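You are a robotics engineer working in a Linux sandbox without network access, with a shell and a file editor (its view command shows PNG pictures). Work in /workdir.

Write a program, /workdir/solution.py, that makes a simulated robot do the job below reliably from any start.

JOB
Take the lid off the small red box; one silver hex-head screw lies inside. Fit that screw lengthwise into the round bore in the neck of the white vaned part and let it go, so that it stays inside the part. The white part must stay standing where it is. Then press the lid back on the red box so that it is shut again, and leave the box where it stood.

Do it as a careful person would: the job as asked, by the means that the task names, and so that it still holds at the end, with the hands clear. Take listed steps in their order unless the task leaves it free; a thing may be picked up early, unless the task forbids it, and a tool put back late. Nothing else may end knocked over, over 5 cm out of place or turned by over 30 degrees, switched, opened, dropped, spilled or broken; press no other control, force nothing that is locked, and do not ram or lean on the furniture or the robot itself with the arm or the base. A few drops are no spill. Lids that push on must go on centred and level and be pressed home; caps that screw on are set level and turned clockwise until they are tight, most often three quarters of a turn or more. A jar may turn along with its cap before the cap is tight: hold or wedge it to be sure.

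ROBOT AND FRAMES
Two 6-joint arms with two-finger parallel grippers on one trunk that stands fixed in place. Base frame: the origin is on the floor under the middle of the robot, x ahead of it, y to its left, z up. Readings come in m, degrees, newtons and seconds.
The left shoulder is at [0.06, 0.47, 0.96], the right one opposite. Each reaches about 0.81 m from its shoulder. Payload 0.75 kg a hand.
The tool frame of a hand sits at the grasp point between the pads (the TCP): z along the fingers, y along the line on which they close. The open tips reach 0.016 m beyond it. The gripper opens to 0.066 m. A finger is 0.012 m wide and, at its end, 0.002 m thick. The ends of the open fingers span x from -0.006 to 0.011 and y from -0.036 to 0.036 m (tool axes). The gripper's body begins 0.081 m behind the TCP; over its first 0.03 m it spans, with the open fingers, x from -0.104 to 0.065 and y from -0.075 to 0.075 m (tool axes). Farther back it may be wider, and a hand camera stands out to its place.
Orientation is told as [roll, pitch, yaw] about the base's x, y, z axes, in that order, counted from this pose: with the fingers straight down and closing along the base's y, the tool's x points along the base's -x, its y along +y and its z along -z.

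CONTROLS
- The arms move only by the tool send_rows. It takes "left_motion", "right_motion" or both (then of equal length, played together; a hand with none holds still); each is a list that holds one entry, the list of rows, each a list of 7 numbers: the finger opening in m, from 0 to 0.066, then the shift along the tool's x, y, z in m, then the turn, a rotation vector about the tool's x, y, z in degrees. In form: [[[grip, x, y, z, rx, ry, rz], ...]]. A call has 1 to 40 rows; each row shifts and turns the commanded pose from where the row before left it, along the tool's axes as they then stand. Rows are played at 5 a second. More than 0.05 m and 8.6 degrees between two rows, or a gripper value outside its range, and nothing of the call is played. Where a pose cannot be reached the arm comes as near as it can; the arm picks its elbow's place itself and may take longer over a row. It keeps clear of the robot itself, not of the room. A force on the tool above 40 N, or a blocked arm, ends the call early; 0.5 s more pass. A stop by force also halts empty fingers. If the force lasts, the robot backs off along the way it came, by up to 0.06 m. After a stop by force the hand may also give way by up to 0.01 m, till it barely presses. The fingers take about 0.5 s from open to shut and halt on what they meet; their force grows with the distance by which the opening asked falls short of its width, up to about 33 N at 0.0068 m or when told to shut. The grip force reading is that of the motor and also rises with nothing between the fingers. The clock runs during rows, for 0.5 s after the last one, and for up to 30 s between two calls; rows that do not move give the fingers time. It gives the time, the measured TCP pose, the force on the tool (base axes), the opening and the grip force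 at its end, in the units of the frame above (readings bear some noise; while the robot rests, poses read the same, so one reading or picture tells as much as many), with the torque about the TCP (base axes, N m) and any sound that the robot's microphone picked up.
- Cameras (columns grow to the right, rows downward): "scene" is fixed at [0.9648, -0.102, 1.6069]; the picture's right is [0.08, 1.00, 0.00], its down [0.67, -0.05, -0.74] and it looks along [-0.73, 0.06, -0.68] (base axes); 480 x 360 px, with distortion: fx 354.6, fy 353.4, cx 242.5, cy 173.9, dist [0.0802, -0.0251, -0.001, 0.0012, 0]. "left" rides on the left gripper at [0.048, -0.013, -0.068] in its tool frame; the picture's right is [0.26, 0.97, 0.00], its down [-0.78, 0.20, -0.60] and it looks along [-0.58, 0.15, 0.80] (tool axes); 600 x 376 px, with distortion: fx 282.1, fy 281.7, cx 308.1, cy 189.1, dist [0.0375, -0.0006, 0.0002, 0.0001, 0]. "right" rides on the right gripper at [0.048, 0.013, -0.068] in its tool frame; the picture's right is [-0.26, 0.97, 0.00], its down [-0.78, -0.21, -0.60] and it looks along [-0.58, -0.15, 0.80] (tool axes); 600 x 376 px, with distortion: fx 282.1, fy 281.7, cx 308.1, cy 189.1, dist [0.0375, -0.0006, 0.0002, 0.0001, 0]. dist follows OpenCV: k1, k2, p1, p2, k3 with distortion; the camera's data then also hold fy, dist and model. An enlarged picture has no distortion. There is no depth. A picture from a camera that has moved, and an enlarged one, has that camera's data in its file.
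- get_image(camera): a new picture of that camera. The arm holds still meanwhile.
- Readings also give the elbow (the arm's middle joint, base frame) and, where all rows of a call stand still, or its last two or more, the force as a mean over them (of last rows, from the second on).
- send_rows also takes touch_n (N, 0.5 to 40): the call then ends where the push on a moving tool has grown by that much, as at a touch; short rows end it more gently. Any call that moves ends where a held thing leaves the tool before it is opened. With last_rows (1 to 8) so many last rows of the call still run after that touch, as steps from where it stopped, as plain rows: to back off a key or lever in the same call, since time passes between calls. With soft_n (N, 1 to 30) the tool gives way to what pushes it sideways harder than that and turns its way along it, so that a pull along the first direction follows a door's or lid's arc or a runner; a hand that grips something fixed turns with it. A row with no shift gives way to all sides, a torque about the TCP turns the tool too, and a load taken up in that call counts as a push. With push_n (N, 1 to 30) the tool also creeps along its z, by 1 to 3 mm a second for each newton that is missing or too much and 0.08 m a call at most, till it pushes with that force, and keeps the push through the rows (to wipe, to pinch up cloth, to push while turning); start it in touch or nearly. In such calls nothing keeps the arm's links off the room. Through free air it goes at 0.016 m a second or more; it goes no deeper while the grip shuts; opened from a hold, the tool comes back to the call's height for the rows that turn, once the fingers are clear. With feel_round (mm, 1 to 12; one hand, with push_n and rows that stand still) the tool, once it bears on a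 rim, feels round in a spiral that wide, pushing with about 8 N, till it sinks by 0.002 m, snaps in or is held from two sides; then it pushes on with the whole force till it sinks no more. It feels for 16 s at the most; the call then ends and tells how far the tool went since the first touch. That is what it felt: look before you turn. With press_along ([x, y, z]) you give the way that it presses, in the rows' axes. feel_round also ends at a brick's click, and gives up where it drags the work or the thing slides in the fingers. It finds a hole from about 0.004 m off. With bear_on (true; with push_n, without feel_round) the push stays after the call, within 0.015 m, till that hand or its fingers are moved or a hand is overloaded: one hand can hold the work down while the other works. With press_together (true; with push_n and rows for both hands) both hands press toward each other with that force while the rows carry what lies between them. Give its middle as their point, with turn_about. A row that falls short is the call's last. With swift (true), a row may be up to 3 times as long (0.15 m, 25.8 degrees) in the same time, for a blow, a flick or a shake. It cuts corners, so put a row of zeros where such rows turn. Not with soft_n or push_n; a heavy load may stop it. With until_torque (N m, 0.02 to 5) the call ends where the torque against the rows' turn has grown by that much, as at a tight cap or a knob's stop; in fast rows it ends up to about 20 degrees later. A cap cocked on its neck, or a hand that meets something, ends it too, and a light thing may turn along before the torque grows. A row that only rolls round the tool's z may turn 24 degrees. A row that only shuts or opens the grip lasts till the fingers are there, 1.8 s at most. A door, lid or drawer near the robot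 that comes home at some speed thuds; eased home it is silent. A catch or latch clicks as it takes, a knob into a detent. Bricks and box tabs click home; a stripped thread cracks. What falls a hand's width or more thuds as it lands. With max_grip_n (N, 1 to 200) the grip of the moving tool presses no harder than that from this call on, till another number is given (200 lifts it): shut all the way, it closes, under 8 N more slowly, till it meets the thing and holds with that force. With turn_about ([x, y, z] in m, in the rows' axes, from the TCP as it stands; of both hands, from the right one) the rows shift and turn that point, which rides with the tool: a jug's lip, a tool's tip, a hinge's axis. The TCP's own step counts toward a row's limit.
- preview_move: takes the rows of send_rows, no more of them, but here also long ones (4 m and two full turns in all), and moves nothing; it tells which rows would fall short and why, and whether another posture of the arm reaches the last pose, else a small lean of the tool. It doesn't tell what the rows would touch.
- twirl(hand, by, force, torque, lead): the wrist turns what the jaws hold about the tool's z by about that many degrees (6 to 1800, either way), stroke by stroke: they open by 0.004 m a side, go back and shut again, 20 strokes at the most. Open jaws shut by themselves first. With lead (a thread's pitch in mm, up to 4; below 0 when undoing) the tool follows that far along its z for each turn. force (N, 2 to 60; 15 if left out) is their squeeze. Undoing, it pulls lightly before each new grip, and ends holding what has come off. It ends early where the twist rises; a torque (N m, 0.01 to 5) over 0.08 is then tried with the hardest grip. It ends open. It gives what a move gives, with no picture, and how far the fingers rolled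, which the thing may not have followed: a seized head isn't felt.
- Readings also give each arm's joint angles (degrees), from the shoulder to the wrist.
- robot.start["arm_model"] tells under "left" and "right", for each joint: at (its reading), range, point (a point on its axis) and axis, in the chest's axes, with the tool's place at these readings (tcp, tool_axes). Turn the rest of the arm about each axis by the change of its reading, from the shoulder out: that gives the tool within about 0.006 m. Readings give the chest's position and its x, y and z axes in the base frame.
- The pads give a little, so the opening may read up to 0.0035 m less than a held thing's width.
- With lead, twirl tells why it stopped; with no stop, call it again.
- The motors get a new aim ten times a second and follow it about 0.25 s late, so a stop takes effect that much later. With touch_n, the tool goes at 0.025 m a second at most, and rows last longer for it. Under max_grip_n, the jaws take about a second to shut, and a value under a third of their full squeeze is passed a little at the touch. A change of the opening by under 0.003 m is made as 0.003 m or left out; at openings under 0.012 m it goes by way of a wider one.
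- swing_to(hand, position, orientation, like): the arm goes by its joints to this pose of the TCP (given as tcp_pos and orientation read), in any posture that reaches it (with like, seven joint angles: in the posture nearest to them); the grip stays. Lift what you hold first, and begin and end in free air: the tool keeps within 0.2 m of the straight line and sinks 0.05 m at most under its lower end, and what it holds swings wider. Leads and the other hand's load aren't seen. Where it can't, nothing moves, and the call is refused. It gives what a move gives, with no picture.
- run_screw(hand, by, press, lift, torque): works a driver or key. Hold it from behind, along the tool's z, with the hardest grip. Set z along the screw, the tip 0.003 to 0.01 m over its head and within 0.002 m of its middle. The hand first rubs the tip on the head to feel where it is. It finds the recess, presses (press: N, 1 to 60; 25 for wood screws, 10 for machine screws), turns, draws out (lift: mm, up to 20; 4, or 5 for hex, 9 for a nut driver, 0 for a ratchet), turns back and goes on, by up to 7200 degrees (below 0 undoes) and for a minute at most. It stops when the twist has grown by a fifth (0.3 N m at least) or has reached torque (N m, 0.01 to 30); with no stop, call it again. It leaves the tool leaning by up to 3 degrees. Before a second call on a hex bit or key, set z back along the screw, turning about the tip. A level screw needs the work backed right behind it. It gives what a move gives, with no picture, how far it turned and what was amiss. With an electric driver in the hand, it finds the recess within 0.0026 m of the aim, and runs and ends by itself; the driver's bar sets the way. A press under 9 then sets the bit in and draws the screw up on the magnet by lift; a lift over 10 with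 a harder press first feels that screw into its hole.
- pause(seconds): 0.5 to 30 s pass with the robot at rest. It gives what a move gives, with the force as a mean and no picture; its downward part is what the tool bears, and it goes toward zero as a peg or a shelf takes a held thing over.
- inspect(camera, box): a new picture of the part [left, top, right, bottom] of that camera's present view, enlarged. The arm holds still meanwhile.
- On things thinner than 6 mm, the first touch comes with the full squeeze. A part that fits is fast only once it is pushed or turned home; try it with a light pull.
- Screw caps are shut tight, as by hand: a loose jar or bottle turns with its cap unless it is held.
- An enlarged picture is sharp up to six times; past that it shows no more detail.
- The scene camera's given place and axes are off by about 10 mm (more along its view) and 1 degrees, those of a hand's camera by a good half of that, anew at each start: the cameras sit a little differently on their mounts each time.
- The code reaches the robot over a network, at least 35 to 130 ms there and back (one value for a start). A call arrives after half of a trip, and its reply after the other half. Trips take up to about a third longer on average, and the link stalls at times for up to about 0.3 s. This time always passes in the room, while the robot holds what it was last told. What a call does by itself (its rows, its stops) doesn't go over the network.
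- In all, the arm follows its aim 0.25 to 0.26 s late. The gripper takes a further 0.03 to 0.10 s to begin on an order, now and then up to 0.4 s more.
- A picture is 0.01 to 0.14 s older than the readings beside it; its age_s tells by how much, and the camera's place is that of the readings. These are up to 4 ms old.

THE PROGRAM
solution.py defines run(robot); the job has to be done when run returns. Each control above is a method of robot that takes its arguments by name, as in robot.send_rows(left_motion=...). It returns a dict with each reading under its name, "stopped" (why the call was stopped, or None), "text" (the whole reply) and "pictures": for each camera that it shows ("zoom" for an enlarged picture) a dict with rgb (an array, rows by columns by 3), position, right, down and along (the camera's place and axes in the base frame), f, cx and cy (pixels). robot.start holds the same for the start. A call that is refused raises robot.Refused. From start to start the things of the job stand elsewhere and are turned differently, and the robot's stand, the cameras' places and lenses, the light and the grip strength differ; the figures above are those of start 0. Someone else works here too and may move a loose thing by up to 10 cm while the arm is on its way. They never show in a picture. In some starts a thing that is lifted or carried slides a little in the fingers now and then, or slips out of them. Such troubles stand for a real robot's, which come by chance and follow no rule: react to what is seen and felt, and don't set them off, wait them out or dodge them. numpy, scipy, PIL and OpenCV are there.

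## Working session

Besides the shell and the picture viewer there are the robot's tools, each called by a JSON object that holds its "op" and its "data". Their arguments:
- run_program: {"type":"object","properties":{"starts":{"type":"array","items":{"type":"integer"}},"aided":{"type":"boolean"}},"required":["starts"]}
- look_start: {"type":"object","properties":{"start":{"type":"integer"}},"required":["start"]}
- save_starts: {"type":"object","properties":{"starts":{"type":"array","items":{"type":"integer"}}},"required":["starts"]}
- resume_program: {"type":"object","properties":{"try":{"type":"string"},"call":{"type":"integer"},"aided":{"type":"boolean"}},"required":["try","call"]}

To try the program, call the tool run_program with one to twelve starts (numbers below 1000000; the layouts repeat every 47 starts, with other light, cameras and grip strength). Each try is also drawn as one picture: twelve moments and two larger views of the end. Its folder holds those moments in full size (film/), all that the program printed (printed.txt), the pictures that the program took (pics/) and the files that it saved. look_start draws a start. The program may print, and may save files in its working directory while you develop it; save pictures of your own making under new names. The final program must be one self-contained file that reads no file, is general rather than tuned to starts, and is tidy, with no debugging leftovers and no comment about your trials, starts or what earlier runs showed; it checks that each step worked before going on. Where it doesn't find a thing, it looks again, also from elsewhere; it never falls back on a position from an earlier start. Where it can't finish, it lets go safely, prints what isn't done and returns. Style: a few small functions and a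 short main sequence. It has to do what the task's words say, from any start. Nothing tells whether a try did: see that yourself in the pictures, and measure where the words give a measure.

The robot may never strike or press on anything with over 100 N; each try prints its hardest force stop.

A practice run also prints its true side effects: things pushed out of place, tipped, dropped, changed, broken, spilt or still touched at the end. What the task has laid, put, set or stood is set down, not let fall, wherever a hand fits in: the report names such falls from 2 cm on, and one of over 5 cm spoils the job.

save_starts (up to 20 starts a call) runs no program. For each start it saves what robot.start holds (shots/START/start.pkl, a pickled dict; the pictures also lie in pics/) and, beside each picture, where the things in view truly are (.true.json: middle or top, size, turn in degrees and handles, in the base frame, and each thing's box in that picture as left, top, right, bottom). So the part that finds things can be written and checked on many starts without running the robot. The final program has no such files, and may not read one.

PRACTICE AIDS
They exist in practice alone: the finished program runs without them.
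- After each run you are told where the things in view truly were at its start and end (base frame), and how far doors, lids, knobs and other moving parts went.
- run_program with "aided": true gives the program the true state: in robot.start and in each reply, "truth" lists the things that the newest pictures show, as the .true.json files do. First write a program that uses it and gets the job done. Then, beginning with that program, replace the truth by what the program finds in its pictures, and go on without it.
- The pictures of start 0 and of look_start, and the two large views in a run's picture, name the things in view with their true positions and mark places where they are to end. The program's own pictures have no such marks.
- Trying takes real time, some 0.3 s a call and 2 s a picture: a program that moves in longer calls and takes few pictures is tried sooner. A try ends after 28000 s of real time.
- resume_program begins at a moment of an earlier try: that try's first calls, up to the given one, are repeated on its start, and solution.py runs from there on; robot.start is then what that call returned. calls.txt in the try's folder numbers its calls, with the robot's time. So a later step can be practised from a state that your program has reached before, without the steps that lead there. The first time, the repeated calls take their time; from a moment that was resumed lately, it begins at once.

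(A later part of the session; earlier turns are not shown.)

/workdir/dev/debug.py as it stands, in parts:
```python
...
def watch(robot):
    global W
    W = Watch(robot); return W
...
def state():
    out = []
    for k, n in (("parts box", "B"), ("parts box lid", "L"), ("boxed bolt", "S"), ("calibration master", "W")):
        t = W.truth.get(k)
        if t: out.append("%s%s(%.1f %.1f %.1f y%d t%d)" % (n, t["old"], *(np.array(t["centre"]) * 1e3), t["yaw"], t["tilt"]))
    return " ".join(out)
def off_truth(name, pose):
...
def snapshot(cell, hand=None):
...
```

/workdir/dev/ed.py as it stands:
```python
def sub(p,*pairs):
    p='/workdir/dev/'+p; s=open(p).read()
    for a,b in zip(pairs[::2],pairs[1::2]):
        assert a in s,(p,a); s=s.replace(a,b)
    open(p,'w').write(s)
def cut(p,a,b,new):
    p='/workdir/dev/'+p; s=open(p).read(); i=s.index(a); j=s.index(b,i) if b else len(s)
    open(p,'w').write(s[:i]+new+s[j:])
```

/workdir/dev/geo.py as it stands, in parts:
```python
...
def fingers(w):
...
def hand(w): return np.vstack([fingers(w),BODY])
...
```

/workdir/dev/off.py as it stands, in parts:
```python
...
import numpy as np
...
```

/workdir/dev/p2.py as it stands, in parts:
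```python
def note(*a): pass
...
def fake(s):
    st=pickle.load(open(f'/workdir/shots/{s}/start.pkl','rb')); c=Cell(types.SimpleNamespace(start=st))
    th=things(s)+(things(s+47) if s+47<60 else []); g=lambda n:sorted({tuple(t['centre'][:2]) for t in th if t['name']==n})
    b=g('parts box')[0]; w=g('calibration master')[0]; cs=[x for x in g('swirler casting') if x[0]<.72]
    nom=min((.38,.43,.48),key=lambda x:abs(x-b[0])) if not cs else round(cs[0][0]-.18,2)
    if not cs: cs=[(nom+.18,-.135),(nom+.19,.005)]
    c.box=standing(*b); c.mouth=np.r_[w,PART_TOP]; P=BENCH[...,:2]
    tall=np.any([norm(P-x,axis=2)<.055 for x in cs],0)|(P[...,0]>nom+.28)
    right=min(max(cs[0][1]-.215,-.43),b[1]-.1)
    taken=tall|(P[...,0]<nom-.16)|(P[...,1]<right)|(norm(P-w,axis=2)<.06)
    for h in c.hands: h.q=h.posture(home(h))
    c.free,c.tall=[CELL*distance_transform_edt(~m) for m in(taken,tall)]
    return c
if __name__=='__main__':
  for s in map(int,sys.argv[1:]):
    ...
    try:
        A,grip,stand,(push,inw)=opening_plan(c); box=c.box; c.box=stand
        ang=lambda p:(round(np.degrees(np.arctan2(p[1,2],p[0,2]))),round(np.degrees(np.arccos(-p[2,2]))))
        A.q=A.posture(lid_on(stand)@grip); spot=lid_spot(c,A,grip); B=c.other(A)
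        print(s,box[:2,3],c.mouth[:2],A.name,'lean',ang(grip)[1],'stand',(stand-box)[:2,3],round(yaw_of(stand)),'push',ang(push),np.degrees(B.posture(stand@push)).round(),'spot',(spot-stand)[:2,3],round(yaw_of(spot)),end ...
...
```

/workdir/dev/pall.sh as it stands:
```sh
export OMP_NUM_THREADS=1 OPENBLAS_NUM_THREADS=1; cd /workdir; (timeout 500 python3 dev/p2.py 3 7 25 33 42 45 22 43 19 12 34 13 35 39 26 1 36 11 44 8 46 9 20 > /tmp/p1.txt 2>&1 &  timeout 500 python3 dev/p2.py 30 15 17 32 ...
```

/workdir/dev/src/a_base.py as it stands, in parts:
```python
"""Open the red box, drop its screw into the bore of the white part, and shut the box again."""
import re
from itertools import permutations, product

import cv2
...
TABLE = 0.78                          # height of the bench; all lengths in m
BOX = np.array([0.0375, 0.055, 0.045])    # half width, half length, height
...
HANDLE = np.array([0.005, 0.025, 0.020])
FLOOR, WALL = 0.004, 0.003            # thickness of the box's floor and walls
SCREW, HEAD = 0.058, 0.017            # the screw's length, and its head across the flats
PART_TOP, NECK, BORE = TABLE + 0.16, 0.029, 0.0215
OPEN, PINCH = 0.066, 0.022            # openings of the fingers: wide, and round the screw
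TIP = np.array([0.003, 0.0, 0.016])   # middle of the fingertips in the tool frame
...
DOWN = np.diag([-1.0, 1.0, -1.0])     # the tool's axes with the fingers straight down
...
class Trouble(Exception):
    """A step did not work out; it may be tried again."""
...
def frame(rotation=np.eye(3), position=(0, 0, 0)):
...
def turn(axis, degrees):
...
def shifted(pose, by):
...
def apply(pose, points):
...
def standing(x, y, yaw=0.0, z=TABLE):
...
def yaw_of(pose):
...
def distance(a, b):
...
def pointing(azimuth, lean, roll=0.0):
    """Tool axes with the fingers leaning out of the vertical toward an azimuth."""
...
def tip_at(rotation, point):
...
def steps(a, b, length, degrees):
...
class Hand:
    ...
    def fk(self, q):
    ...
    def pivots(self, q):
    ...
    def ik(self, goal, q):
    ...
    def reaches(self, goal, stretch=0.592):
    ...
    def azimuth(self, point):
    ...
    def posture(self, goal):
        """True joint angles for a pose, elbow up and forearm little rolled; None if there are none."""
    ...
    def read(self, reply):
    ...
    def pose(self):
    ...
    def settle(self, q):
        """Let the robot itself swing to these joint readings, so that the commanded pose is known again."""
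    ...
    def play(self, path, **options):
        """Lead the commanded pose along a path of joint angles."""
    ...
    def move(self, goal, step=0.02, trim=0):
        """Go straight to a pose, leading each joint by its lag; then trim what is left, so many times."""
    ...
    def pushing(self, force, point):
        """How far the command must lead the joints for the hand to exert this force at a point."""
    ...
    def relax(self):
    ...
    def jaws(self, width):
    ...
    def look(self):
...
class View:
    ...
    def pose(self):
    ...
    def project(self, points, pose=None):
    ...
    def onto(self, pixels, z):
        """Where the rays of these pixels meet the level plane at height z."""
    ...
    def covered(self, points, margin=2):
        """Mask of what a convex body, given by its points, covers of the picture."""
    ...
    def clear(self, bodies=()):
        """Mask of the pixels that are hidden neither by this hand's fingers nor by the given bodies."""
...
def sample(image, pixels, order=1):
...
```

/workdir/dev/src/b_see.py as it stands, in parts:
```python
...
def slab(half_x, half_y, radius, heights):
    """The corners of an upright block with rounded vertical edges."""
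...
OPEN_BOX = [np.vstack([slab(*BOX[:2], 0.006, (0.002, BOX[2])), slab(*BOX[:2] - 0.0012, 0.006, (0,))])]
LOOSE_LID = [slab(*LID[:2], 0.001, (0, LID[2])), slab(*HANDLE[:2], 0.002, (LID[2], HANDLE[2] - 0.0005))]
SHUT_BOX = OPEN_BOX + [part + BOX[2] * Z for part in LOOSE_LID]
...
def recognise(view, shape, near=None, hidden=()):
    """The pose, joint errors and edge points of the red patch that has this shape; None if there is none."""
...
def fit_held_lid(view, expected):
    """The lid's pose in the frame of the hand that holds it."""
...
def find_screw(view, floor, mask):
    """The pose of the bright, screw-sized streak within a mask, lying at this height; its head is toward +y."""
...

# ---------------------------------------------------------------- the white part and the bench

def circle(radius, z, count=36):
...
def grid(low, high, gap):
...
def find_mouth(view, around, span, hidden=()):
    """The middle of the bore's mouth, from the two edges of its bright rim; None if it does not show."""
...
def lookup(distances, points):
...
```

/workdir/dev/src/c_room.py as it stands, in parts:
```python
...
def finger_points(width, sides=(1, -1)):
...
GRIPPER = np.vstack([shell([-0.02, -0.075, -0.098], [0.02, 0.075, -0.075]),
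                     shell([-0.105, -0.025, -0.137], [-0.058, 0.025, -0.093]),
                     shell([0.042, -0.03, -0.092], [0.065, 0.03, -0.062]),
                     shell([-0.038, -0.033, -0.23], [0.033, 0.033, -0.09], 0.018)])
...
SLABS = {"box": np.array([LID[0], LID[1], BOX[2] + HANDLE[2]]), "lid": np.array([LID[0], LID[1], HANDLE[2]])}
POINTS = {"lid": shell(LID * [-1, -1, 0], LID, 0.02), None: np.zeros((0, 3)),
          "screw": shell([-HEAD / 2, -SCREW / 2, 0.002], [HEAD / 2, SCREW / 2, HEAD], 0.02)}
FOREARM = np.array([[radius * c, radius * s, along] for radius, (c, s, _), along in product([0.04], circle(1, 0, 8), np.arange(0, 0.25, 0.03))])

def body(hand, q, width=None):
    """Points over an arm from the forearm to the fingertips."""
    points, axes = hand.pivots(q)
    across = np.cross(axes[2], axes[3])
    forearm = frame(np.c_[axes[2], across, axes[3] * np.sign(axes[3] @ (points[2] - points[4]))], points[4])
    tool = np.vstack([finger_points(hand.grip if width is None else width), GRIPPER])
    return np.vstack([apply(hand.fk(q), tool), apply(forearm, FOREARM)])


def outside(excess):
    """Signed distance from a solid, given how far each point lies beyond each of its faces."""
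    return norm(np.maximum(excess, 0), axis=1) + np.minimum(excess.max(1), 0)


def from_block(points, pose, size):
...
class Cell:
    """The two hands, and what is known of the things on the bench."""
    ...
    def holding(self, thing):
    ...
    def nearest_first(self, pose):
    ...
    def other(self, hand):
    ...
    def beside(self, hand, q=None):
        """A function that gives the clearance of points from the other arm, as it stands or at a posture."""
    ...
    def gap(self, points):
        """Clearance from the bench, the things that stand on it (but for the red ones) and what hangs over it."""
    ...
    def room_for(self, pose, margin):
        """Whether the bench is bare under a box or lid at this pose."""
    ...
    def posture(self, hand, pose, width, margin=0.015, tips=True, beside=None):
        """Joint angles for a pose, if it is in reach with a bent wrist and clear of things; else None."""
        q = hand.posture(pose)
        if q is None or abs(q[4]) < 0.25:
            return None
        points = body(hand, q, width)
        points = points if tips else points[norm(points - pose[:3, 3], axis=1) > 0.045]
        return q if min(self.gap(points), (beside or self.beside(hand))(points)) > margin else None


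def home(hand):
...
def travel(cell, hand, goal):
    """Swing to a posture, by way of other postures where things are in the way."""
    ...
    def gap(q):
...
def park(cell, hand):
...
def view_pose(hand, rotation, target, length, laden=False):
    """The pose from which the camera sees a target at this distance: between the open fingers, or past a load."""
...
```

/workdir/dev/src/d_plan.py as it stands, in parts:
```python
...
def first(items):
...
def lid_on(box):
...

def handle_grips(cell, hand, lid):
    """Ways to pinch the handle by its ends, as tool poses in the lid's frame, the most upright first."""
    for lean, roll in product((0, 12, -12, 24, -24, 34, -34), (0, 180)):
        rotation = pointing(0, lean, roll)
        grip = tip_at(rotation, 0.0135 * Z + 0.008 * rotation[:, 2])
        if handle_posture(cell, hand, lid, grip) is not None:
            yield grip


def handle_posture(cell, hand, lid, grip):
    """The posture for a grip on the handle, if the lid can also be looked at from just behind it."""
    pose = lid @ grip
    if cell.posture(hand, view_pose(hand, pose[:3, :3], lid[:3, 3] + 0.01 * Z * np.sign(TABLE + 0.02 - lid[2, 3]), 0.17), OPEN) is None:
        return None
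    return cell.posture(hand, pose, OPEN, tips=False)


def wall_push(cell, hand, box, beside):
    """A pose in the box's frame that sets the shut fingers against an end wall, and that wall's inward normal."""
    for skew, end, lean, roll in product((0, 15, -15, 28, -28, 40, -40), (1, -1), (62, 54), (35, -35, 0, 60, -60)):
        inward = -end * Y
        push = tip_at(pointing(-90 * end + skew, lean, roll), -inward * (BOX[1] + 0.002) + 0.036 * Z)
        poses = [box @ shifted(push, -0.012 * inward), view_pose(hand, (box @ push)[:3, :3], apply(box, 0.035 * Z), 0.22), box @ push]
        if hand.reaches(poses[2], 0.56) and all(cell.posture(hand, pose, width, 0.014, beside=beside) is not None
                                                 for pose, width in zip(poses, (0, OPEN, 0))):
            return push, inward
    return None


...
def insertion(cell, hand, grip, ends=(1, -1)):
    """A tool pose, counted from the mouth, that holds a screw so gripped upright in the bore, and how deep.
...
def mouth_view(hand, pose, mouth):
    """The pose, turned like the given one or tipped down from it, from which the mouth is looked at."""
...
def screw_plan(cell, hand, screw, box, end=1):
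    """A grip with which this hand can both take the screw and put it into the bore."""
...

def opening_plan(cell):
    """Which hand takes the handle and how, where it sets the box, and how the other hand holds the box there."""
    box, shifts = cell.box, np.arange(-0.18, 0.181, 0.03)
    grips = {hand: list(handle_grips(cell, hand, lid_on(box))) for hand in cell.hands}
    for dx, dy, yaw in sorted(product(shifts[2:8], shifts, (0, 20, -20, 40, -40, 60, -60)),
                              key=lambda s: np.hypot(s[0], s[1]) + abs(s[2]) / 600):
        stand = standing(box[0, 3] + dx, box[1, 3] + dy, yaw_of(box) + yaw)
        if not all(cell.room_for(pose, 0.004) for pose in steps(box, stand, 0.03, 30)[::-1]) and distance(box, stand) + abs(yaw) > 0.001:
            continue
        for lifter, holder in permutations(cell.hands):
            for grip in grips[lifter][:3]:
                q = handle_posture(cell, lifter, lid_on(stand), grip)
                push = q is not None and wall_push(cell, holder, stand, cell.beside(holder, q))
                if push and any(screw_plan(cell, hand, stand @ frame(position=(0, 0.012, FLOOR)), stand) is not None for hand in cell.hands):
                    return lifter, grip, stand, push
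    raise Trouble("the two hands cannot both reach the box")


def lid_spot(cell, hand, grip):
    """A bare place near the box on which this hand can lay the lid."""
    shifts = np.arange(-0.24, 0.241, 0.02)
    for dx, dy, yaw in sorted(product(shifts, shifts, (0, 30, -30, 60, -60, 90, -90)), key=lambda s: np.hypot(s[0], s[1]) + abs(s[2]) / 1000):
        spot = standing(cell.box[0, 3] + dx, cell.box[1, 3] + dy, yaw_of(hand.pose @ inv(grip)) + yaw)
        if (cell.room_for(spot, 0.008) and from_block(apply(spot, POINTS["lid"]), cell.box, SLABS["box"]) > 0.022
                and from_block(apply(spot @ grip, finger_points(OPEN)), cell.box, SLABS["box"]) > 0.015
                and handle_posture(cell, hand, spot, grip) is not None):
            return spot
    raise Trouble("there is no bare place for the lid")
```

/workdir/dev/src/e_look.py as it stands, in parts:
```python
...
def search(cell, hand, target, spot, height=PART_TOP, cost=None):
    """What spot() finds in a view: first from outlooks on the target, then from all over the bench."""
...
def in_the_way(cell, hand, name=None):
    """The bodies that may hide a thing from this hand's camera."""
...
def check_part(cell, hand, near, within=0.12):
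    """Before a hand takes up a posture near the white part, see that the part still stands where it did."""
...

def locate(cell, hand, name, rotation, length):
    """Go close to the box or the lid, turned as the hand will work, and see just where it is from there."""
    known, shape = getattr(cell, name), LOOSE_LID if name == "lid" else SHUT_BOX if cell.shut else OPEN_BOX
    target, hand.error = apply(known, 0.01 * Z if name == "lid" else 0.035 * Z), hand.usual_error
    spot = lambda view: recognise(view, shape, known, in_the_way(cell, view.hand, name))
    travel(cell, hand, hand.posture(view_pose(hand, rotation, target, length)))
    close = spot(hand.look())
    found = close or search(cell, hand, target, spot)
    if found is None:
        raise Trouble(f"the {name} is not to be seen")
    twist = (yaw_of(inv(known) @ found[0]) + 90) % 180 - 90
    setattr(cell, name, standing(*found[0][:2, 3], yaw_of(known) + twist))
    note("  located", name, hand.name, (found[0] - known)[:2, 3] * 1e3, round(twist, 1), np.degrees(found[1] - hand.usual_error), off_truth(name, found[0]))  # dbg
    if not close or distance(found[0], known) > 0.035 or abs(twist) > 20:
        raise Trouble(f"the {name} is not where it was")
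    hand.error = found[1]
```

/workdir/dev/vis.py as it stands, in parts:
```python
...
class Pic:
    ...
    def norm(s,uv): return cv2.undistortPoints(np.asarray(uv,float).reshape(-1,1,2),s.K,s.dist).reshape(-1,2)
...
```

```bash
cd /workdir; python3 - <<'E'
exec(open('/workdir/dev/ed.py').read())
cut('src/c_room.py','def body(','def outside','''@cache
def tool_points(width):
    return np.vstack([finger_points(width), GRIPPER])


def body(hand, q, width=None):
    """Points over an arm from the forearm to the fingertips."""
    points, axes = hand.pivots(q)
    across = np.cross(axes[2], axes[3])
    forearm = frame(np.c_[axes[2], across, axes[3] * np.sign(axes[3] @ (points[2] - points[4]))], points[4])
    return np.vstack([apply(hand.fk(q), tool_points(hand.grip if width is None else width)), apply(forearm, FOREARM)])


''')
sub('src/a_base.py','import re\n','import re\nfrom functools import cache\n')
sub('src/c_room.py','''        q = hand.posture(pose)
        if q is None or abs(q[4]) < 0.25:
            return None
        points = body(hand, q, width)
''','''        q = hand.posture(pose) if hand.reaches(pose) and self.gap(apply(pose, GRIPPER[::3])) > margin else None
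        if q is None or abs(q[4]) < 0.25:
            return None
        points = body(hand, q, width)
''')
cut('src/d_plan.py','def handle_grips(','def handle_posture','''def handle_grips(cell, hand, *lids):
    """Ways to pinch the handle by its ends at all these poses of the lid, in its frame; the most upright first."""
    for lean, roll in product((0, 12, -12, 24, -24, 34, -34), (0, 180)):
        rotation = pointing(0, lean, roll)
        grip = tip_at(rotation, 0.0135 * Z + 0.008 * rotation[:, 2])
        if all(handle_posture(cell, hand, lid, grip) is not None for lid in lids):
            yield grip


def carrier(cell, *lids):
    """A hand, with its grip, that can take the lid to all these poses; None if there is none."""
    return first((hand, grip) for hand in cell.nearest_first(lids[0]) for grip in handle_grips(cell, hand, *lids))


''')
cut('src/d_plan.py','def opening_plan(','def lid_spot','''def opening_plan(cell, box):
    """For the box at this pose: the hand that takes the handle, its grip, and the other hand's push on the wall."""
    for lifter in cell.nearest_first(box):
        holder = cell.other(lifter)
        for grip in islice(handle_grips(cell, lifter, lid_on(box)), 3):
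            push = wall_push(cell, holder, box, cell.beside(holder, lifter.posture(lid_on(box) @ grip)))
            if push and any(screw_plan(cell, hand, box @ frame(position=(0, 0.012, FLOOR)), box) is not None for hand in cell.hands):
                return lifter, grip, *push
    return None


def places_round(pose, gap, yaws):
    """Poses on the bench, in the order of how far they are shifted and turned from this one."""
    shifts = np.arange(-0.24, 0.241, gap)
    moves = sorted(product(shifts, shifts, yaws), key=lambda move: np.hypot(*move[:2]) + abs(move[2]) / 700)
    return (standing(pose[0, 3] + dx, pose[1, 3] + dy, yaw_of(pose) + yaw) for dx, dy, yaw in moves)


def working_place(cell):
    """The nearest place to which the box can be carried so that both hands can work on it."""
    for place in places_round(cell.box, 0.03, (0, 20, -20, 40, -40, 60, -60, 80, -80)):
        way = [pose for pose in steps(cell.box, place, 0.03, 30)[::-1]]
        if all(cell.room_for(pose, 0.004) for pose in way) and opening_plan(cell, place) and carrier(cell, lid_on(cell.box), lid_on(place)):
            return place
    raise Trouble("the two hands cannot both reach the box")


''')
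cut('src/d_plan.py','def lid_spot(',None,'''def lid_spot(cell, hand, grip):
    """A bare place near the box on which this hand can lay the lid."""
    for spot in places_round(standing(*cell.box[:2, 3], yaw_of(hand.pose @ inv(grip))), 0.02, (0, 30, -30, 60, -60, 90, -90)):
        if (cell.room_for(spot, 0.008) and from_block(apply(spot, POINTS["lid"]), cell.box, SLABS["box"]) > 0.03
                and from_block(apply(spot @ grip, finger_points(OPEN)), cell.box, SLABS["box"]) > 0.02
                and handle_posture(cell, hand, spot, grip) is not None):
            return spot
    raise Trouble("there is no bare place for the lid")
''')
sub('src/a_base.py','from itertools import permutations, product','from itertools import islice, product')
sub('p2.py',"A,grip,stand,(push,inw)=opening_plan(c); box=c.box; c.box=stand","box=c.box; stand=box if opening_plan(c,box) else working_place(c); A,grip,push,inw=opening_plan(c,stand); c.box=stand",
 "    if not cs: cs=[(nom+.18,-.135),(nom+.19,.005)]","    if not cs: cs=[(nom+.18,-.135),(nom+.19,.005)]\n    if len(cs)==1 and cs[0][1]>-.05: cs=[(cs[0][0]-.01,cs[0][1]-.14),cs[0]]; nom=cs[0][0]-.18")
E
bash dev/pall.sh | cut -c1-210
```

```text
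3 [ .48 -.29] [.51 .01] right lean 0 stand [-.09 .06] 0 push (-75, 62) [ 58 57 65 -8 -15 132.] spot [ .12 -.04] 0 r (-90, 8) .012 ins (66, 82) down .022 4.7
7 [ .43 -.25] [ .48 -.02] right lean 0 stand [ .03] 20 push (-62, 62) [ 68 6 59 -84 22 131.] spot [-.1 -.06] 20 r (-90, 8) .012 ins (67, 82) down .022 1.7
25 [ .38 -.24] [ .41 -.03] right lean 0 stand [-.09 -.03] 0 push (-90, 62) [ 65 57 63 -89 -22 137.] spot [ .12 - ] 0 r (-90, 8) .012 ins (71, 82) down .022 5.5
33 [ .43 -.23] [ .38 - ] the two hands cannot both reach the box 25.3
42 [ .43 -.22] [ .44 -.06] right lean 0 stand [-.03  ] 40 push (-90, 62) [ 7 56 66 83 -18 -132.] spot [ .16 -.06] 10 r (-90, 8) .012 ins (67, 82) down .022 2.9
45 [ .43 -.22] [.4 .03] right lean 12 stand [ .] 60 push (-105, 62) [ 7 61 56 -81 22 153.] spot [.02 .12] 60 r (-90, 8) .012 ins (76, 82) down .022 4.3
22 [ .43 -.21] [.48 .09] right lean 0 stand [ .] 0 push (-75, 62) [ 54 59 61 88 18 -64.] spot [ .12 -.06] 0 r (-90, 8) .012 ins (33, 82) down .022 .2
43 [ .43 -.17] [ .4 -.05] the two hands cannot both reach the box 15.1
19 [ .43 -.17] [.48 .05] right lean 0 stand [ .] 20 push (-62, 62) [ 65 5 79 68 -22 -2.] spot [-.1 -.06] 20 r (-90, 8) .012 ins (71, 82) down .022 .5
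12 [ .48 -.15] [.44 .03] right lean 0 stand [ .] 60 push (-90, 62) [ 68 57 65 -86 33 45.] spot [-.08 -.08] 60 r (-90, 8) .012 ins (72, 82) down .022 3.3
34 [ .43 -.14] [.47 .1 ] right lean 12 stand [ .] 0 push (-50, 62) [ 59 46 86 28 -16 12.] spot [ .12 -.12] 0 r (-90, 8) .012 ins (35, 82) down .022 .7
13 [ .43 -.13] [.5 .14] right lean 0 stand [ .] 0 push (-75, 62) [ 48 48 84 -67 -26 86.] spot [-.06 .16] 0 r (-90, 8) .006 ins (74, 82) up .014 .3
35 [ .43 -.13] [.51 .08] right lean 0 stand [ .] 0 push (-62, 62) [ 53 46 88 -27 -17 57.] spot [- -.16] 0 r (-90, 8) .012 ins (30, 82) down .022 .3
39 [ .38 -.12] [.33 .11] left lean 34 stand [ .] -40 push (118, 62) [ 26 25 138 -61 -53 -44.] spot [.14 .24] -40 r (-90, 8) .012 ins (85, 82) down .022 2.5
26 [ .43 -.12] [.46 .05] right lean 0 stand [ .] 40 push (-90, 62) [ 63 44 93 33 -21 -85.] spot [-.08 -.08] 40 r (-90, 8) .012 ins (72, 82) down .022 1.5
1 [ .38 -.11] [.43 .13] right lean 0 stand [  -.03] 0 push (-62, 62) [ 59 43 95 -8 -2 41.] spot [-.04 .16] 0 r (-90, 8) .012 ins (38, 82) down .022 2.6
36 [ .48 -.11] [.47 .15] right lean 0 stand [ .] 20 push (-62, 62) [ 57 46 88 41 -2 2.] spot [-.1 -.06] 20 r (0, 0) .005 ins (77, 90) up .008 .7
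11 [ .43 -.1 ] [.38 .12] right lean 12 stand [ .] 40 push (-75, 62) [ 67 44 92 66 -31 -106.] spot [-.08 -.08] 40 l (-90, 28) -.004 ins (-27, 62) up .008 r (-90, 8) .012 ins (42, 82) down .022 2.6
44 [ .38 -.1 ] [.39 .06] left lean 24 stand [-.03 .03] 0 push (90, 62) [ 27 3 125 -78 -53 88.] spot [-.04 .24] 30 r (0, 0) .005 ins (79, 90) up .008 2.6
8 [ .42 -.1 ] [.5 .15] right lean 0 stand [ .] 0 push (-62, 62) [ 52 41 98 -25 -22 53.] spot [- -.16] 0 l (-90, 28) -.004 ins (-16, 62) up .008 r (-90, 8) .006 ins (75, 82) up .014 .5
46 [ .41 -.1 ] [.42 .07] left lean 24 stand [ .03] -20 push (90, 62) [ 32 29 127 -51 -45 81.] spot [-.1 .12] 10 r (0, 0) .005 ins (76, 90) up .008 5.3
9 [ .48 -.1 ] [.5 .1] right lean 0 stand [ .] 20 push (-62, 62) [ 56 45 9 39 -2 5.] spot [-.1 -.06] 20 r (0, 0) .011 ins (32, 90) down .014 .4
20 [ .38 -.1 ] [.38 .1 ] left lean 34 stand [ .03] 0 push (90, 62) [ 26 33 118 -82 -53 93.] spot [.22 .22] 0 l (-90, 16) .002 ins (-29, 74) up .014 r (-90, 8) .006 ins (81, 82) up .014 1.8
30 [ .43 -.1 ] [.47 .12] right lean 0 stand [ .] 20 push (-75, 62) [ 56 4 10 2 -22 34.] spot [-.1 -.06] 20 l (-90, 28) -.004 ins (-20, 62) up .008 r (-90, 8) .006 ins (75, 82) up .014 .8
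15 [ .43 -.09] [.45 .05] right lean 0 stand [ .] 40 push (-75, 62) [ 66 42 96 62 -31 18.] spot [-.08 -.08] 40 r (-90, 8) .012 ins (73, 82) down .022 1.7
17 [ .43 -.09] [.33 .15] left lean 34 stand [ .] -20 push (90, 62) [ 27 29 126 -57 -46 83.] spot [-.1 .06] -20 r (0, 0) .011 ins (46, 90) down .014 1.5
32 [ .38 -.09] [.33 .17] left lean 24 stand [ .03] 0 push (90, 62) [ 27 33 117 -82 -53 94.] spot [.16 .24] 0 l (-90, 8) .006 ins (-8, 82) up .014 r (-90, 8) .012 ins (47, 82) down .022 3.7
37 [ .43 -.08] [.45 .11] left lean 34 stand [ .] -20 push (90, 62) [ 28 3 125 -56 -45 83.] spot [-.1 .06] -20 r (0, 0) .011 ins (36, 90) down .014 .9
40 [ .48 -.07] [.4 .18] right lean 0 stand [-.03 -.03] 0 push (-50, 62) [ 53 43 95 8 -2 54.] spot [- -.16] 0 r (0, 0) .005 ins (82, 90) up .008 2.3
4 [ .43 -.06] [.49 .24] right lean 0 stand [ .] 0 push (-75, 62) [ 42 41 99 -62 -33 75.] spot [- -.16] 0 l (-90, 16) .008 ins (-8, 74) up .022 .3
16 [ .43 -.06] [.54 .12] right lean 0 stand [ .] 0 push (-62, 62) [ 47 39 104 -3 -27 55.] spot [- -.16] 0 l (-90, 16) .008 ins (-16, 74) up .022 r (0, 0) .005 ins (71, 90) up .008 .4
21 [ .41 -.05] [.48 .22] right lean 0 stand [ .] 0 push (-62, 62) [ 48 36 109 -25 -29 51.] spot [-.12 - ] 0 l (-90, 16) .008 ins (-11, 74) up .022 .5
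23 [ .45 -.05] [.47 .23] right lean 0 stand [ .] 0 push (-62, 62) [ 44 39 103 -36 -27 59.] spot [-.12 - ] 0 l (-90, 16) .008 ins (-11, 74) up .022 .2
27 [ .46 -.02] [.43 .16] there is no bare place for the lid 8.1
29 [ .43 -.05] [.52 .12] right lean 0 stand [ .] 0 push (-50, 62) [ 52 37 107 3 -26 58.] spot [- -.16] 0 l (-90, 16) .008 ins (-17, 74) up .022 .5
6 [ .43 -.02] [.47 .12] right lean 0 stand [ .] 20 push (-62, 62) [ 56 34 114 24 -32 21.] spot [-.08 -.1 ] 20 l (-90, 8) .006 ins (-21, 82) up .014 1.5
14 [ .43 -.02] [.49 .15] left lean 24 stand [ .] 0 push (90, 62) [ 29 4 101 -87 -51 105.] spot [-.06 .16] 0 l (-90, 8) .006 ins (-16, 82) up .014 .6
24 [ .43 - ] [.42 .24] left lean 12 stand [ .] 0 push (90, 62) [ 3 41 10 -87 -5 106.] spot [.12 .12] 0 l (-90, 8) .006 ins (7, 82) up .014 .5
10 [.37  ] [.46 .15] left lean 0 stand [ .] 0 push (90, 62) [ 35 35 112 -77 -48 97.] spot [-.04 .22] 0 l (-90, 8) .012 ins (-19, 82) down .022 1.0
31 [.48 .03] [.46 .19] left lean 12 stand [ .] 0 push (90, 62) [ 31 48 82 85 5 -61.] spot [.1 .24] 0 l (-90, 8) .006 ins (-15, 82) up .014 .5
28 [.43 .04] [.49 .27] left lean 0 stand [ .] 0 push (90, 62) [ 35 43 94 -86 -47 11.] spot [-.06 .16] 0 l (-90, 8) .012 ins (-5, 82) down .022 .2
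41 [.43 .05] [.35 .19] left lean 0 stand [ .] 0 push (90, 62) [ 36 44 91 -87 -45 113.] spot [.06 .16] 0 l (-90, 8) .012 ins (-4, 82) down .022 .2
18 [.43 .06] [.42 .2 ] left lean 0 stand [ .] 0 push (90, 62) [ 37 45 9 -87 -45 113.] spot [.1 .22] 0 l (0, 0) .005 ins (-17, 90) up .008 .5
0 [.43 .07] [.37 .33] left lean 0 stand [ .] 0 push (90, 62) [ 38 46 87 -87 -44 115.] spot [.04 .16] 0 l (-90, 8) .012 ins (35, 82) down .022 .2
38 [.38 .08] [.43 .38] left lean 0 stand [ .] 0 push (90, 62) [ 43 42 97 -78 -41 107.] spot [.12 .06] 0 l (-90, 8) .012 ins (27, 82) down .022 .2
2 [.43 .11] [.47 .25] left lean 0 stand [ .] 0 push (90, 62) [ 42 5 79 -89 -41 121.] spot [-.1 -.14] 0 l (0, 0) .005 ins (-8, 90) up .008 .4
5 [.43 .12] [.38 .31] left lean 0 stand [ .] 0 push (90, 62) [ 42 5 78 -9 -41 122.] spot [-.1 -.14] 0 l (-90, 8) .012 ins (33, 82) down .022 .3
```

```bash
cd /workdir; cat > /tmp/a.py <<'E'
import sys
exec(open('/workdir/dev/p2.py').read().split("if __name__")[0])
src=open('/workdir/dev/src/d_plan.py').read(); srcc=open('/workdir/dev/src/c_room.py').read()
V={'stretch':('poses[2], 0.56)','poses[2], 0.58)'),'roll':('(35, -35, 0, 60, -60)','(35, -35, 0, 60, -60, 85, -85)'),'lean':('(62, 54)','(62, 54, 45)'),'lean70':('(62, 54)','(62, 54, 70)'),'margin':('width, 0.014','width, 0.007'),'q4':('abs(q[4]) < 0.25','abs(q[4]) < 0.12')}
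for k in sys.argv[1:]:
  exec(srcc.replace(*V[k])); exec(src.replace(*V[k]))
  for s in (43,33):
    c=fake(s)
    try:
        st=working_place(c); A,grip,push,inw=opening_plan(c,st); print(k,s,A.name,(st-c.box)[:2,3],round(yaw_of(st)),np.degrees(c.other(A).posture(st@push)).round(),round(np.degrees(np.arctan2(push[1,2],push[0,2]))),round(np.degrees(np.arccos(-push[2,2]))),flush=True)
    except Trouble as e: print(k,s,e,flush=True)
E
export OMP_NUM_THREADS=1; python3 /tmp/a.py stretch roll lean > /tmp/p1.txt & python3 /tmp/a.py lean70 margin q4; wait; cat /tmp/p1.txt
```

```text
lean70 43 the two hands cannot both reach the box
lean70 33 the two hands cannot both reach the box
margin 43 right [-0.03 -0.03] 20 [ 73.  58.  61. -81.  38.  68.] -50 62
margin 33 right [-0.03  0.  ] 20 [ 71.  60.  58. -82.  26.  61.] -62 62
q4 43 the two hands cannot both reach the box
q4 33 the two hands cannot both reach the box
stretch 43 the two hands cannot both reach the box
stretch 33 the two hands cannot both reach the box
roll 43 right [-0.03 -0.03] 40 [ 74.  57.  64. -85.  34.  20.] -75 62
roll 33 right [-0.06 -0.03] 20 [ 71.  60.  57. -85.  14.   7.] -75 62
lean 43 the two hands cannot both reach the box
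lean 33 the two hands cannot both reach the box
```

```bash
cd /workdir; python3 - <<'E'
exec(open('/workdir/dev/ed.py').read())
sub('src/d_plan.py','(35, -35, 0, 60, -60)','(35, -35, 0, 60, -60, 85, -85)')
cut('src/d_plan.py','def lid_spot(',None,'''def lid_spot(cell, hand, grip, box):
    """A bare place near the box on which this hand can lay the lid; None if there is none."""
    for spot in places_round(box, 0.02, (0, 30, -30, 60, -60, 90, -90)):
        if (cell.room_for(spot, 0.008) and from_block(apply(spot, POINTS["lid"]), box, SLABS["box"]) > 0.028
                and from_block(apply(spot @ grip, finger_points(OPEN)), box, SLABS["box"]) > 0.02
                and handle_posture(cell, hand, spot, grip) is not None):
            return spot
    return None
''')
sub('src/d_plan.py','''            if push and any(screw_plan(cell, hand, box @ frame(position=(0, 0.012, FLOOR)), box) is not None for hand in cell.hands):
''','''            if (push and lid_spot(cell, lifter, grip, box) is not None and any(
                    screw_plan(cell, hand, box @ frame(position=(0, 0.012, FLOOR)), box) is not None for hand in cell.hands)):
''','''        way = [pose for pose in steps(cell.box, place, 0.03, 30)[::-1]]
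        if all(cell.room_for(pose, 0.004) for pose in way) and opening_plan(cell, place) and carrier(cell, lid_on(cell.box), lid_on(place)):
''','''        if (all(cell.room_for(pose, 0.004) for pose in steps(cell.box, place, 0.03, 30)[::-1])
                and carrier(cell, lid_on(place), lid_on(cell.box)) and opening_plan(cell, place)):
''')
sub('p2.py','lid_spot(c,A,grip)','lid_spot(c,A,grip,stand)')
sub('src/b_see.py','''# ---------------------------------------------------------------- the white part and the bench
''','''def screw_in_bore(view, mouth):
    """Whether a view from straight above shows the screw's bright end in the dark depth of the bore."""
    light = cv2.GaussianBlur(view.grey, (0, 0), 1.0)
    depth = mouth - 0.1 * Z + grid((-0.005, -0.005), (0.0051, 0.0051), 0.001).reshape(-1, 1, 3)
    middle, wall = (sample(light, view.project(depth + circle(radius, 0, 12))) for radius in (0.004, 0.014))
    ratio = np.log((np.median(middle, 1) + 5) / (np.median(wall, 1) + 5))
    note("   bore", round(ratio.min(), 2), round(ratio.max(), 2), np.median(middle), np.median(wall))  # dbg
    return ratio.max() > -ratio.min()


# ---------------------------------------------------------------- the white part and the bench
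''')
cut('src/e_look.py','def locate(',None,'''def locate(cell, hand, name, rotation, length):
    """Go close to the box or the lid, turned as the hand will work, and see just where it is from there."""
    known, shape = getattr(cell, name), LOOSE_LID if name == "lid" else SHUT_BOX if cell.shut else OPEN_BOX
    target, hand.error = apply(known, 0.01 * Z if name == "lid" else 0.035 * Z), hand.usual_error
    spot = lambda view: recognise(view, shape, known, in_the_way(cell, view.hand, name))
    travel(cell, hand, hand.posture(view_pose(hand, rotation, target, length)))
    close = spot(hand.look())
    found = close or search(cell, hand, target, spot)
    if found is None:
        raise Trouble(f"the {name} is not to be seen")
    twist = (yaw_of(inv(known) @ found[0]) + 90) % 180 - 90
    setattr(cell, name, standing(*found[0][:2, 3], yaw_of(known) + twist))
    note("  located", name, hand.name, (found[0] - known)[:2, 3] * 1e3, round(twist, 1), np.degrees(found[1] - hand.usual_error), off_truth(name, found[0]))  # dbg
    if not close or distance(found[0], known) > 0.035 or abs(twist) > 20:
        raise Trouble(f"the {name} is not where it was")
    hand.error = found[1]


def spot_screw(cell, view):
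    """The screw's pose if this view shows it, in the open box or dropped on the bench."""
    found = recognise(view, OPEN_BOX, cell.box, in_the_way(cell, view.hand, "box"))
    if found:
        cell.box, view.hand.error = found[:2]
        inside = [view.covered(apply(cell.box, slab(*BOX[:2] - WALL, 0.003, heights)), 0) for heights in ([BOX[2]], [FLOOR, HEAD])]
        screw = find_screw(view, TABLE + FLOOR, inside[0] & inside[1] & view.clear())
        if screw is not None:
            return screw
    places = view.onto(np.argwhere(np.ones_like(view.valid))[:, ::-1], TABLE)
    part = cell.mouth + np.vstack([circle(0.055, -0.16), circle(0.055, -0.085), circle(NECK + 0.005, 0)])
    hidden = in_the_way(cell, view.hand, "lid") + [part]
    return find_screw(view, TABLE, (lookup(cell.free, places) > 0.004).reshape(view.valid.shape) & view.clear(hidden))


def overhead(target):
    """A cost that prefers the outlooks straight above a target."""
    return lambda choice: norm((choice[1] - target) * [1, 1, 0.3])


def look_into_bore(cell, hand):
    """Whether the screw is seen in the bore, by a camera held over its axis."""
    poses = (view_pose(hand, pointing(hand.azimuth(cell.mouth) + skew, lean, roll), cell.mouth, 0.17)
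             for lean, roll in ((-21, 0), (21, 180)) for skew in (0, 40, -40, 80, -80))
    hand.error = hand.usual_error
    travel(cell, hand, first(cell.posture(hand, pose, OPEN) for pose in poses))
    for _ in range(3):
        view = hand.look()
        mouth = find_mouth(view, cell.mouth, 0.04)
        if mouth is None:
            return False
        aside = (mouth - view.pose[:3, 3]) * [1, 1, 0]
        if norm(aside) < 0.012:
            return screw_in_bore(view, mouth)
        hand.move(shifted(hand.pose, aside))
    return False
''')
open('/workdir/dev/src/f_job.py','w').write('''
# ---------------------------------------------------------------- small moves

def withdraw(hand, length=0.06):
    """Draw the hand back along its fingers."""
    hand.move(shifted(hand.pose, -length * hand.pose[:3, 2]))


def pinch(hand, thing, grip, widths):
    hand.relax()
    hand.jaws(0)
    note("  gripped", thing, hand.width, state())  # dbg
    if not widths[0] < hand.width < widths[1]:
        raise Trouble(f"the fingers missed the {thing}")
    hand.thing, hand.hold = thing, inv(grip)


def let_go(hand, width=OPEN):
    hand.relax()
    hand.thing = None
    hand.jaws(width)
    withdraw(hand)


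def take_handle(cell, hand, name, grip):
    """Pinch the handle of the shut box or of the loose lid by its ends."""
    goal = lambda: (cell.lid if name == "lid" else lid_on(cell.box)) @ grip
    park(cell, cell.other(hand))
    check_part(cell, hand, hand.posture(goal()))
    locate(cell, hand, name, goal()[:3, :3], 0.17)
    hand.move(shifted(goal(), -0.03 * goal()[:3, 2]), trim=1)
    hand.move(goal(), 0.008, trim=2)
    note("  at handle", hand.name, (hand.pose - goal())[:3, 3] * 1e3)  # dbg
    pinch(hand, "lid", grip, 2 * HANDLE[1] + np.array([-0.005, 0.005]))
    cell.home = cell.box if cell.home is None else cell.home


def carry_box(cell, place):
    """Carry the shut box by its handle, just above the bench, to a new place."""
    plan = carrier(cell, lid_on(cell.box), lid_on(place))
    if plan is None:
        raise Trouble("no hand can carry the box to its place")
    hand, grip = plan
    note("carry", hand.name, (place - cell.box)[:2, 3] * 1e3, round(yaw_of(inv(cell.box) @ place)))  # dbg
    take_handle(cell, hand, "box", grip)
    goal = place @ inv(cell.box) @ hand.pose
    hand.move(shifted(hand.pose, 0.005 * Z), 0.005)
    hand.move(shifted(goal, 0.005 * Z), 0.012)
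    hand.move(goal, 0.005, trim=1)
    cell.box = place
    let_go(hand)


def pry(cell, lifter, holder, inward):
    """With the lid held up by its handle, press fingertips on the wall and slide them up under the rim."""
    apart = lambda: apply(holder.pose, TIP) - apply(lifter.pose, TIP)
    lifter.move(shifted(lifter.pose, 0.003 * Z))
    start, along = apart(), (holder.aim[:3, :3].T @ inward).tolist()
    a0 = lifter.pose[:3, 3]  # dbg
    note("  pry from", apply(inv(cell.box), apply(holder.pose, TIP)) * 1e3, state())  # dbg
    for force in (4, 6, 7, 8, 8, 8, 9, 9, 10, 10, 11, 12):
        path = [holder.ik(shifted(holder.aim, rise * Z), holder.q) for rise in (0.001, 0.002)]
        holder.play(path, push_n=force, press_along=along)
        note("  pry", force, "rel", (apart() - start) * 1e3, "A", (lifter.pose[:3, 3] - a0) * 1e3, state()[:70])  # dbg
        if not cell.shut or norm(apart() - start) > 0.02:
            break
    holder.aim = holder.fk(holder.q + holder.pushing(force * inward, apply(holder.pose, TIP)))


def pop_lid(cell):
    """One hand takes the lid's handle, the other pries at the box's end wall."""
    plan = opening_plan(cell, cell.box)
    if plan is None:
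        carry_box(cell, working_place(cell))
        plan = opening_plan(cell, cell.box)
    if plan is None:
        raise Trouble("the two hands cannot both reach the box")
    (lifter, grip, push, inward), holder = plan, cell.other(plan[0])
    note("plan", lifter.name, np.degrees(holder.posture(cell.box @ push)))  # dbg
    take_handle(cell, lifter, "box", grip)
    check_part(cell, holder, holder.posture(cell.box @ push))
    locate(cell, holder, "box", (cell.box @ push)[:3, :3], 0.22)
    push, inward = cell.box @ push, cell.box[:3, :3] @ inward
    holder.jaws(0)
    holder.move(shifted(push, -0.012 * inward), trim=1)
    holder.move(push, 0.005, trim=1)
    pry(cell, lifter, holder, inward)
    snapshot(cell, holder)  # dbg
    holder.move(shifted(push, -0.012 * inward), 0.01)
    if not cell.shut:
        lifter.move(shifted(lifter.pose, 0.02 * Z), 0.005)
    holder.settle(holder.q)
    note("  lifted", state())  # dbg
    park(cell, holder)
    if cell.shut:
        raise Trouble("the lid did not come off")


def lay_lid(cell, hand):
    """Lay the lid that a hand holds on a bare place of the bench."""
    hand.hold = fit_held_lid(hand.look(), hand.hold)
    grip, twist = inv(hand.hold), yaw_of(inv(cell.box) @ hand.pose @ hand.hold)
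    spot = lid_spot(cell, hand, grip, cell.box @ frame(turn(Z, 180 * round(twist / 180))))
    if spot is None:
        raise Trouble("there is no bare place for the lid")
    travel(cell, hand, hand.posture(shifted(spot @ grip, 0.025 * Z)))
    hand.move(shifted(spot @ grip, -0.002 * Z), 0.006)
    note("  lid laid", (spot - cell.box)[:2, 3] * 1e3, state())  # dbg
    cell.lid = spot
    let_go(hand)


def find_lid(cell):
    """Look for the lid after it has slipped from the fingers."""
    hand = cell.nearest_first(cell.box)[0]
    spot = lambda view: recognise(view, LOOSE_LID, None, in_the_way(cell, view.hand, "lid"))
    found = search(cell, hand, cell.box[:3, 3], spot)
    if found is None:
        raise Trouble("the lid is not to be seen")
    cell.lid = found[0]
    note("  found lid", off_truth("lid", cell.lid))  # dbg


def take_screw(cell):
    """Find the screw and pick it up by its shank."""
    looker, target = cell.nearest_first(cell.box)[0], apply(cell.box, 0.02 * Z)
    park(cell, cell.other(looker))
    screw = search(cell, looker, target, lambda view: spot_screw(cell, view), TABLE + 0.08, overhead(target))
    if screw is None:
        raise Trouble("the screw is not to be seen")
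    box = cell.box if screw[2, 3] > TABLE + FLOOR / 2 else None
    note("screw", box is not None, (inv(cell.box) @ screw)[:2, 3] * 1e3, round(yaw_of(inv(cell.box) @ screw), 1), state())  # dbg
    for end, hand in product((1, -1), cell.nearest_first(screw)):
        park(cell, cell.other(hand))
        grip = screw_plan(cell, hand, screw, box, end)
        if grip is not None:
            break
    else:
        raise Trouble("no hand can reach both the screw and the bore")
    check_part(cell, hand, hand.posture(screw @ grip))
    if box is None:
        travel(cell, hand, hand.posture(view_pose(hand, (screw @ grip)[:3, :3], screw[:3, 3], 0.17)))
        seen, screw = screw, spot_screw(cell, hand.look())
        if screw is None or distance(screw, seen) > 0.03 or abs(yaw_of(inv(seen) @ screw)) > 25:
            raise Trouble("the screw is not where it was")
    else:
        locate(cell, hand, "box", (screw @ grip)[:3, :3], 0.17)
        screw = cell.box @ inv(box) @ screw
    goal = screw @ grip
    hand.jaws(PINCH)
    hand.move(shifted(goal, -0.05 * goal[:3, 2]), trim=2)
    hand.move(goal, 0.006, trim=2)
    note("  at screw", hand.name, end, (hand.pose - goal)[:3, 3] * 1e3, state())  # dbg
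    snapshot(cell, hand)  # dbg
    pinch(hand, "screw", grip, (0.005, 0.013))
    hand.move(shifted(hand.pose, 0.06 * Z), 0.01)


def drop_screw(cell, hand):
    """Lower the screw that a hand holds into the bore and let it go."""
    plan = insertion(cell, hand, inv(hand.hold))
    if plan is None:
        raise Trouble("the hand does not reach the bore")
    pose, depth = plan
    outlook = hand.posture(mouth_view(hand, pose, cell.mouth))
    check_part(cell, hand, outlook, 1)
    travel(cell, hand, outlook)
    mouth = find_mouth(hand.look(), cell.mouth, 0.03, in_the_way(cell, hand))
    if mouth is None:
        raise Trouble("the bore is not to be seen")
    goal = shifted(pose, mouth)
    hand.move(shifted(goal, (depth + 0.012) * Z), trim=2)
    note("  over bore", depth, state())  # dbg
    hand.move(goal, 0.006, trim=1)
    note("  in bore", hand.width, (hand.pose - goal)[:3, 3] * 1e3, state())  # dbg
    snapshot(cell, hand)  # dbg
    if hand.thing is None or distance(hand.pose, goal) > 0.008:
        raise Trouble("the screw did not enter the bore")
    hand.relax()
    hand.thing = None
    hand.jaws(PINCH + 0.004)
    hand.move(shifted(hand.pose, 0.03 * Z))
    hand.jaws(OPEN)


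def press_lid(cell):
    """Take the lid from the bench, centre it over the box and press till it snaps."""
    turns = [frame(turn(Z, 180 * round(yaw_of(inv(cell.box) @ cell.lid) / 180 + more))) for more in (0, 1)]
    plan = first(found and (*found, turned) for turned in turns for found in [carrier(cell, lid_on(cell.box) @ turned, cell.lid)])
    if plan is None:
        raise Trouble("no hand reaches both the lid and the box")
    hand, grip, turned = plan
    park(cell, cell.other(hand))
    check_part(cell, hand, hand.posture(lid_on(cell.box) @ turned @ grip))
    locate(cell, hand, "box", (cell.box @ turned @ grip)[:3, :3], 0.17)
    seat, error_at_box = lid_on(cell.box) @ turned, hand.error
    take_handle(cell, hand, "lid", grip)
    cell.lid = None
    hand.move(shifted(hand.pose, 0.015 * Z), 0.008)
    hand.error = error_at_box
    travel(cell, hand, hand.posture(shifted(seat @ grip, 0.03 * Z)))
    hand.hold = fit_held_lid(hand.look(), hand.hold)
    goal = seat @ inv(hand.hold)
    hand.move(shifted(goal, 0.006 * Z), 0.008, trim=2)
    note("  over box", (hand.pose - goal)[:3, 3] * 1e3, state())  # dbg
    hand.move(goal, 0.004)
    rest = hand.q
    for force in (5, 9, 13, 18):
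        hand.play([rest + hand.pushing(-force * Z, seat[:3, 3])] * 2)
        note("  press", force, state())  # dbg
        if cell.shut:
            return let_go(hand)
    raise Trouble("the lid did not snap on")


def recover(cell):
    """After a trouble, free the hands and draw them clear; a loose lid is laid down, the screw is kept."""
    for hand in sorted(cell.hands, key=lambda hand: bool(hand.thing)):
        hand.settle(hand.q)
        if hand.thing == "lid" and cell.shut:
            hand.move(shifted(hand.pose, (TABLE + BOX[2] - (hand.pose @ hand.hold)[2, 3]) * Z), 0.004)
            let_go(hand)
        elif hand.thing and hand.pose[2, 3] < PART_TOP + 0.05:
            hand.move(shifted(hand.pose, 0.03 * Z), 0.008)
        elif hand.pose[2, 3] < TABLE + 0.07:
            let_go(hand, min(hand.width + 0.006, OPEN))
        if hand.thing == "lid":
            lay_lid(cell, hand)
        park(cell, hand)


# ---------------------------------------------------------------- the job

def take_lid_off(cell):
    if cell.shut:
        pop_lid(cell)
        lay_lid(cell, cell.holding("lid"))
    if cell.lid is None:
        find_lid(cell)


def fit_screw(cell):
    if cell.holding("screw") is None:
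        take_screw(cell)
    hand = cell.holding("screw")
    drop_screw(cell, hand)
    seen = look_into_bore(cell, hand)
    note("  seen", seen, state())  # dbg
    park(cell, hand)


def put_lid_on(cell):
    if not cell.shut:
        if cell.lid is None:
            find_lid(cell)
        press_lid(cell)


def put_box_back(cell):
    for _ in range(2):
        hand, grip = carrier(cell, lid_on(cell.box)) or (cell.nearest_first(cell.box)[0], frame(DOWN))
        locate(cell, hand, "box", (cell.box @ grip)[:3, :3], 0.17)
        twist = (yaw_of(inv(cell.box) @ cell.home) + 90) % 180 - 90
        if distance(cell.box, cell.home) < 0.01 and abs(twist) < 5:
            return
        carry_box(cell, standing(*cell.home[:2, 3], yaw_of(cell.box) + twist))


def persist(cell, step, attempts=6):
    """Try a step till it works; gives whether it did."""
    for _ in range(attempts):
        try:
            step(cell)
            note("done", step.__name__, state())  # dbg
            return True
        except Trouble as trouble:
            print(f"{step.__name__}: {trouble}")
            note("    ", state())  # dbg
        for _ in range(3):
            try:
                recover(cell)
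                break
            except Trouble as trouble:
                print(f"recover: {trouble}")
    return False


def run(robot):
    robot = watch(robot)  # dbg
    cell = Cell(robot)
    for hand in cell.hands:
        hand.settle(hand.posture(home(hand)))
    for step in (survey, take_lid_off, fit_screw, put_lid_on, put_box_back):
        if not persist(cell, step):
            print("Not done:", step.__name__)
            break
    for hand in cell.hands:
        park(cell, hand)
''')
E
bash dev/build.sh
```

```text
1405 solution.py
```

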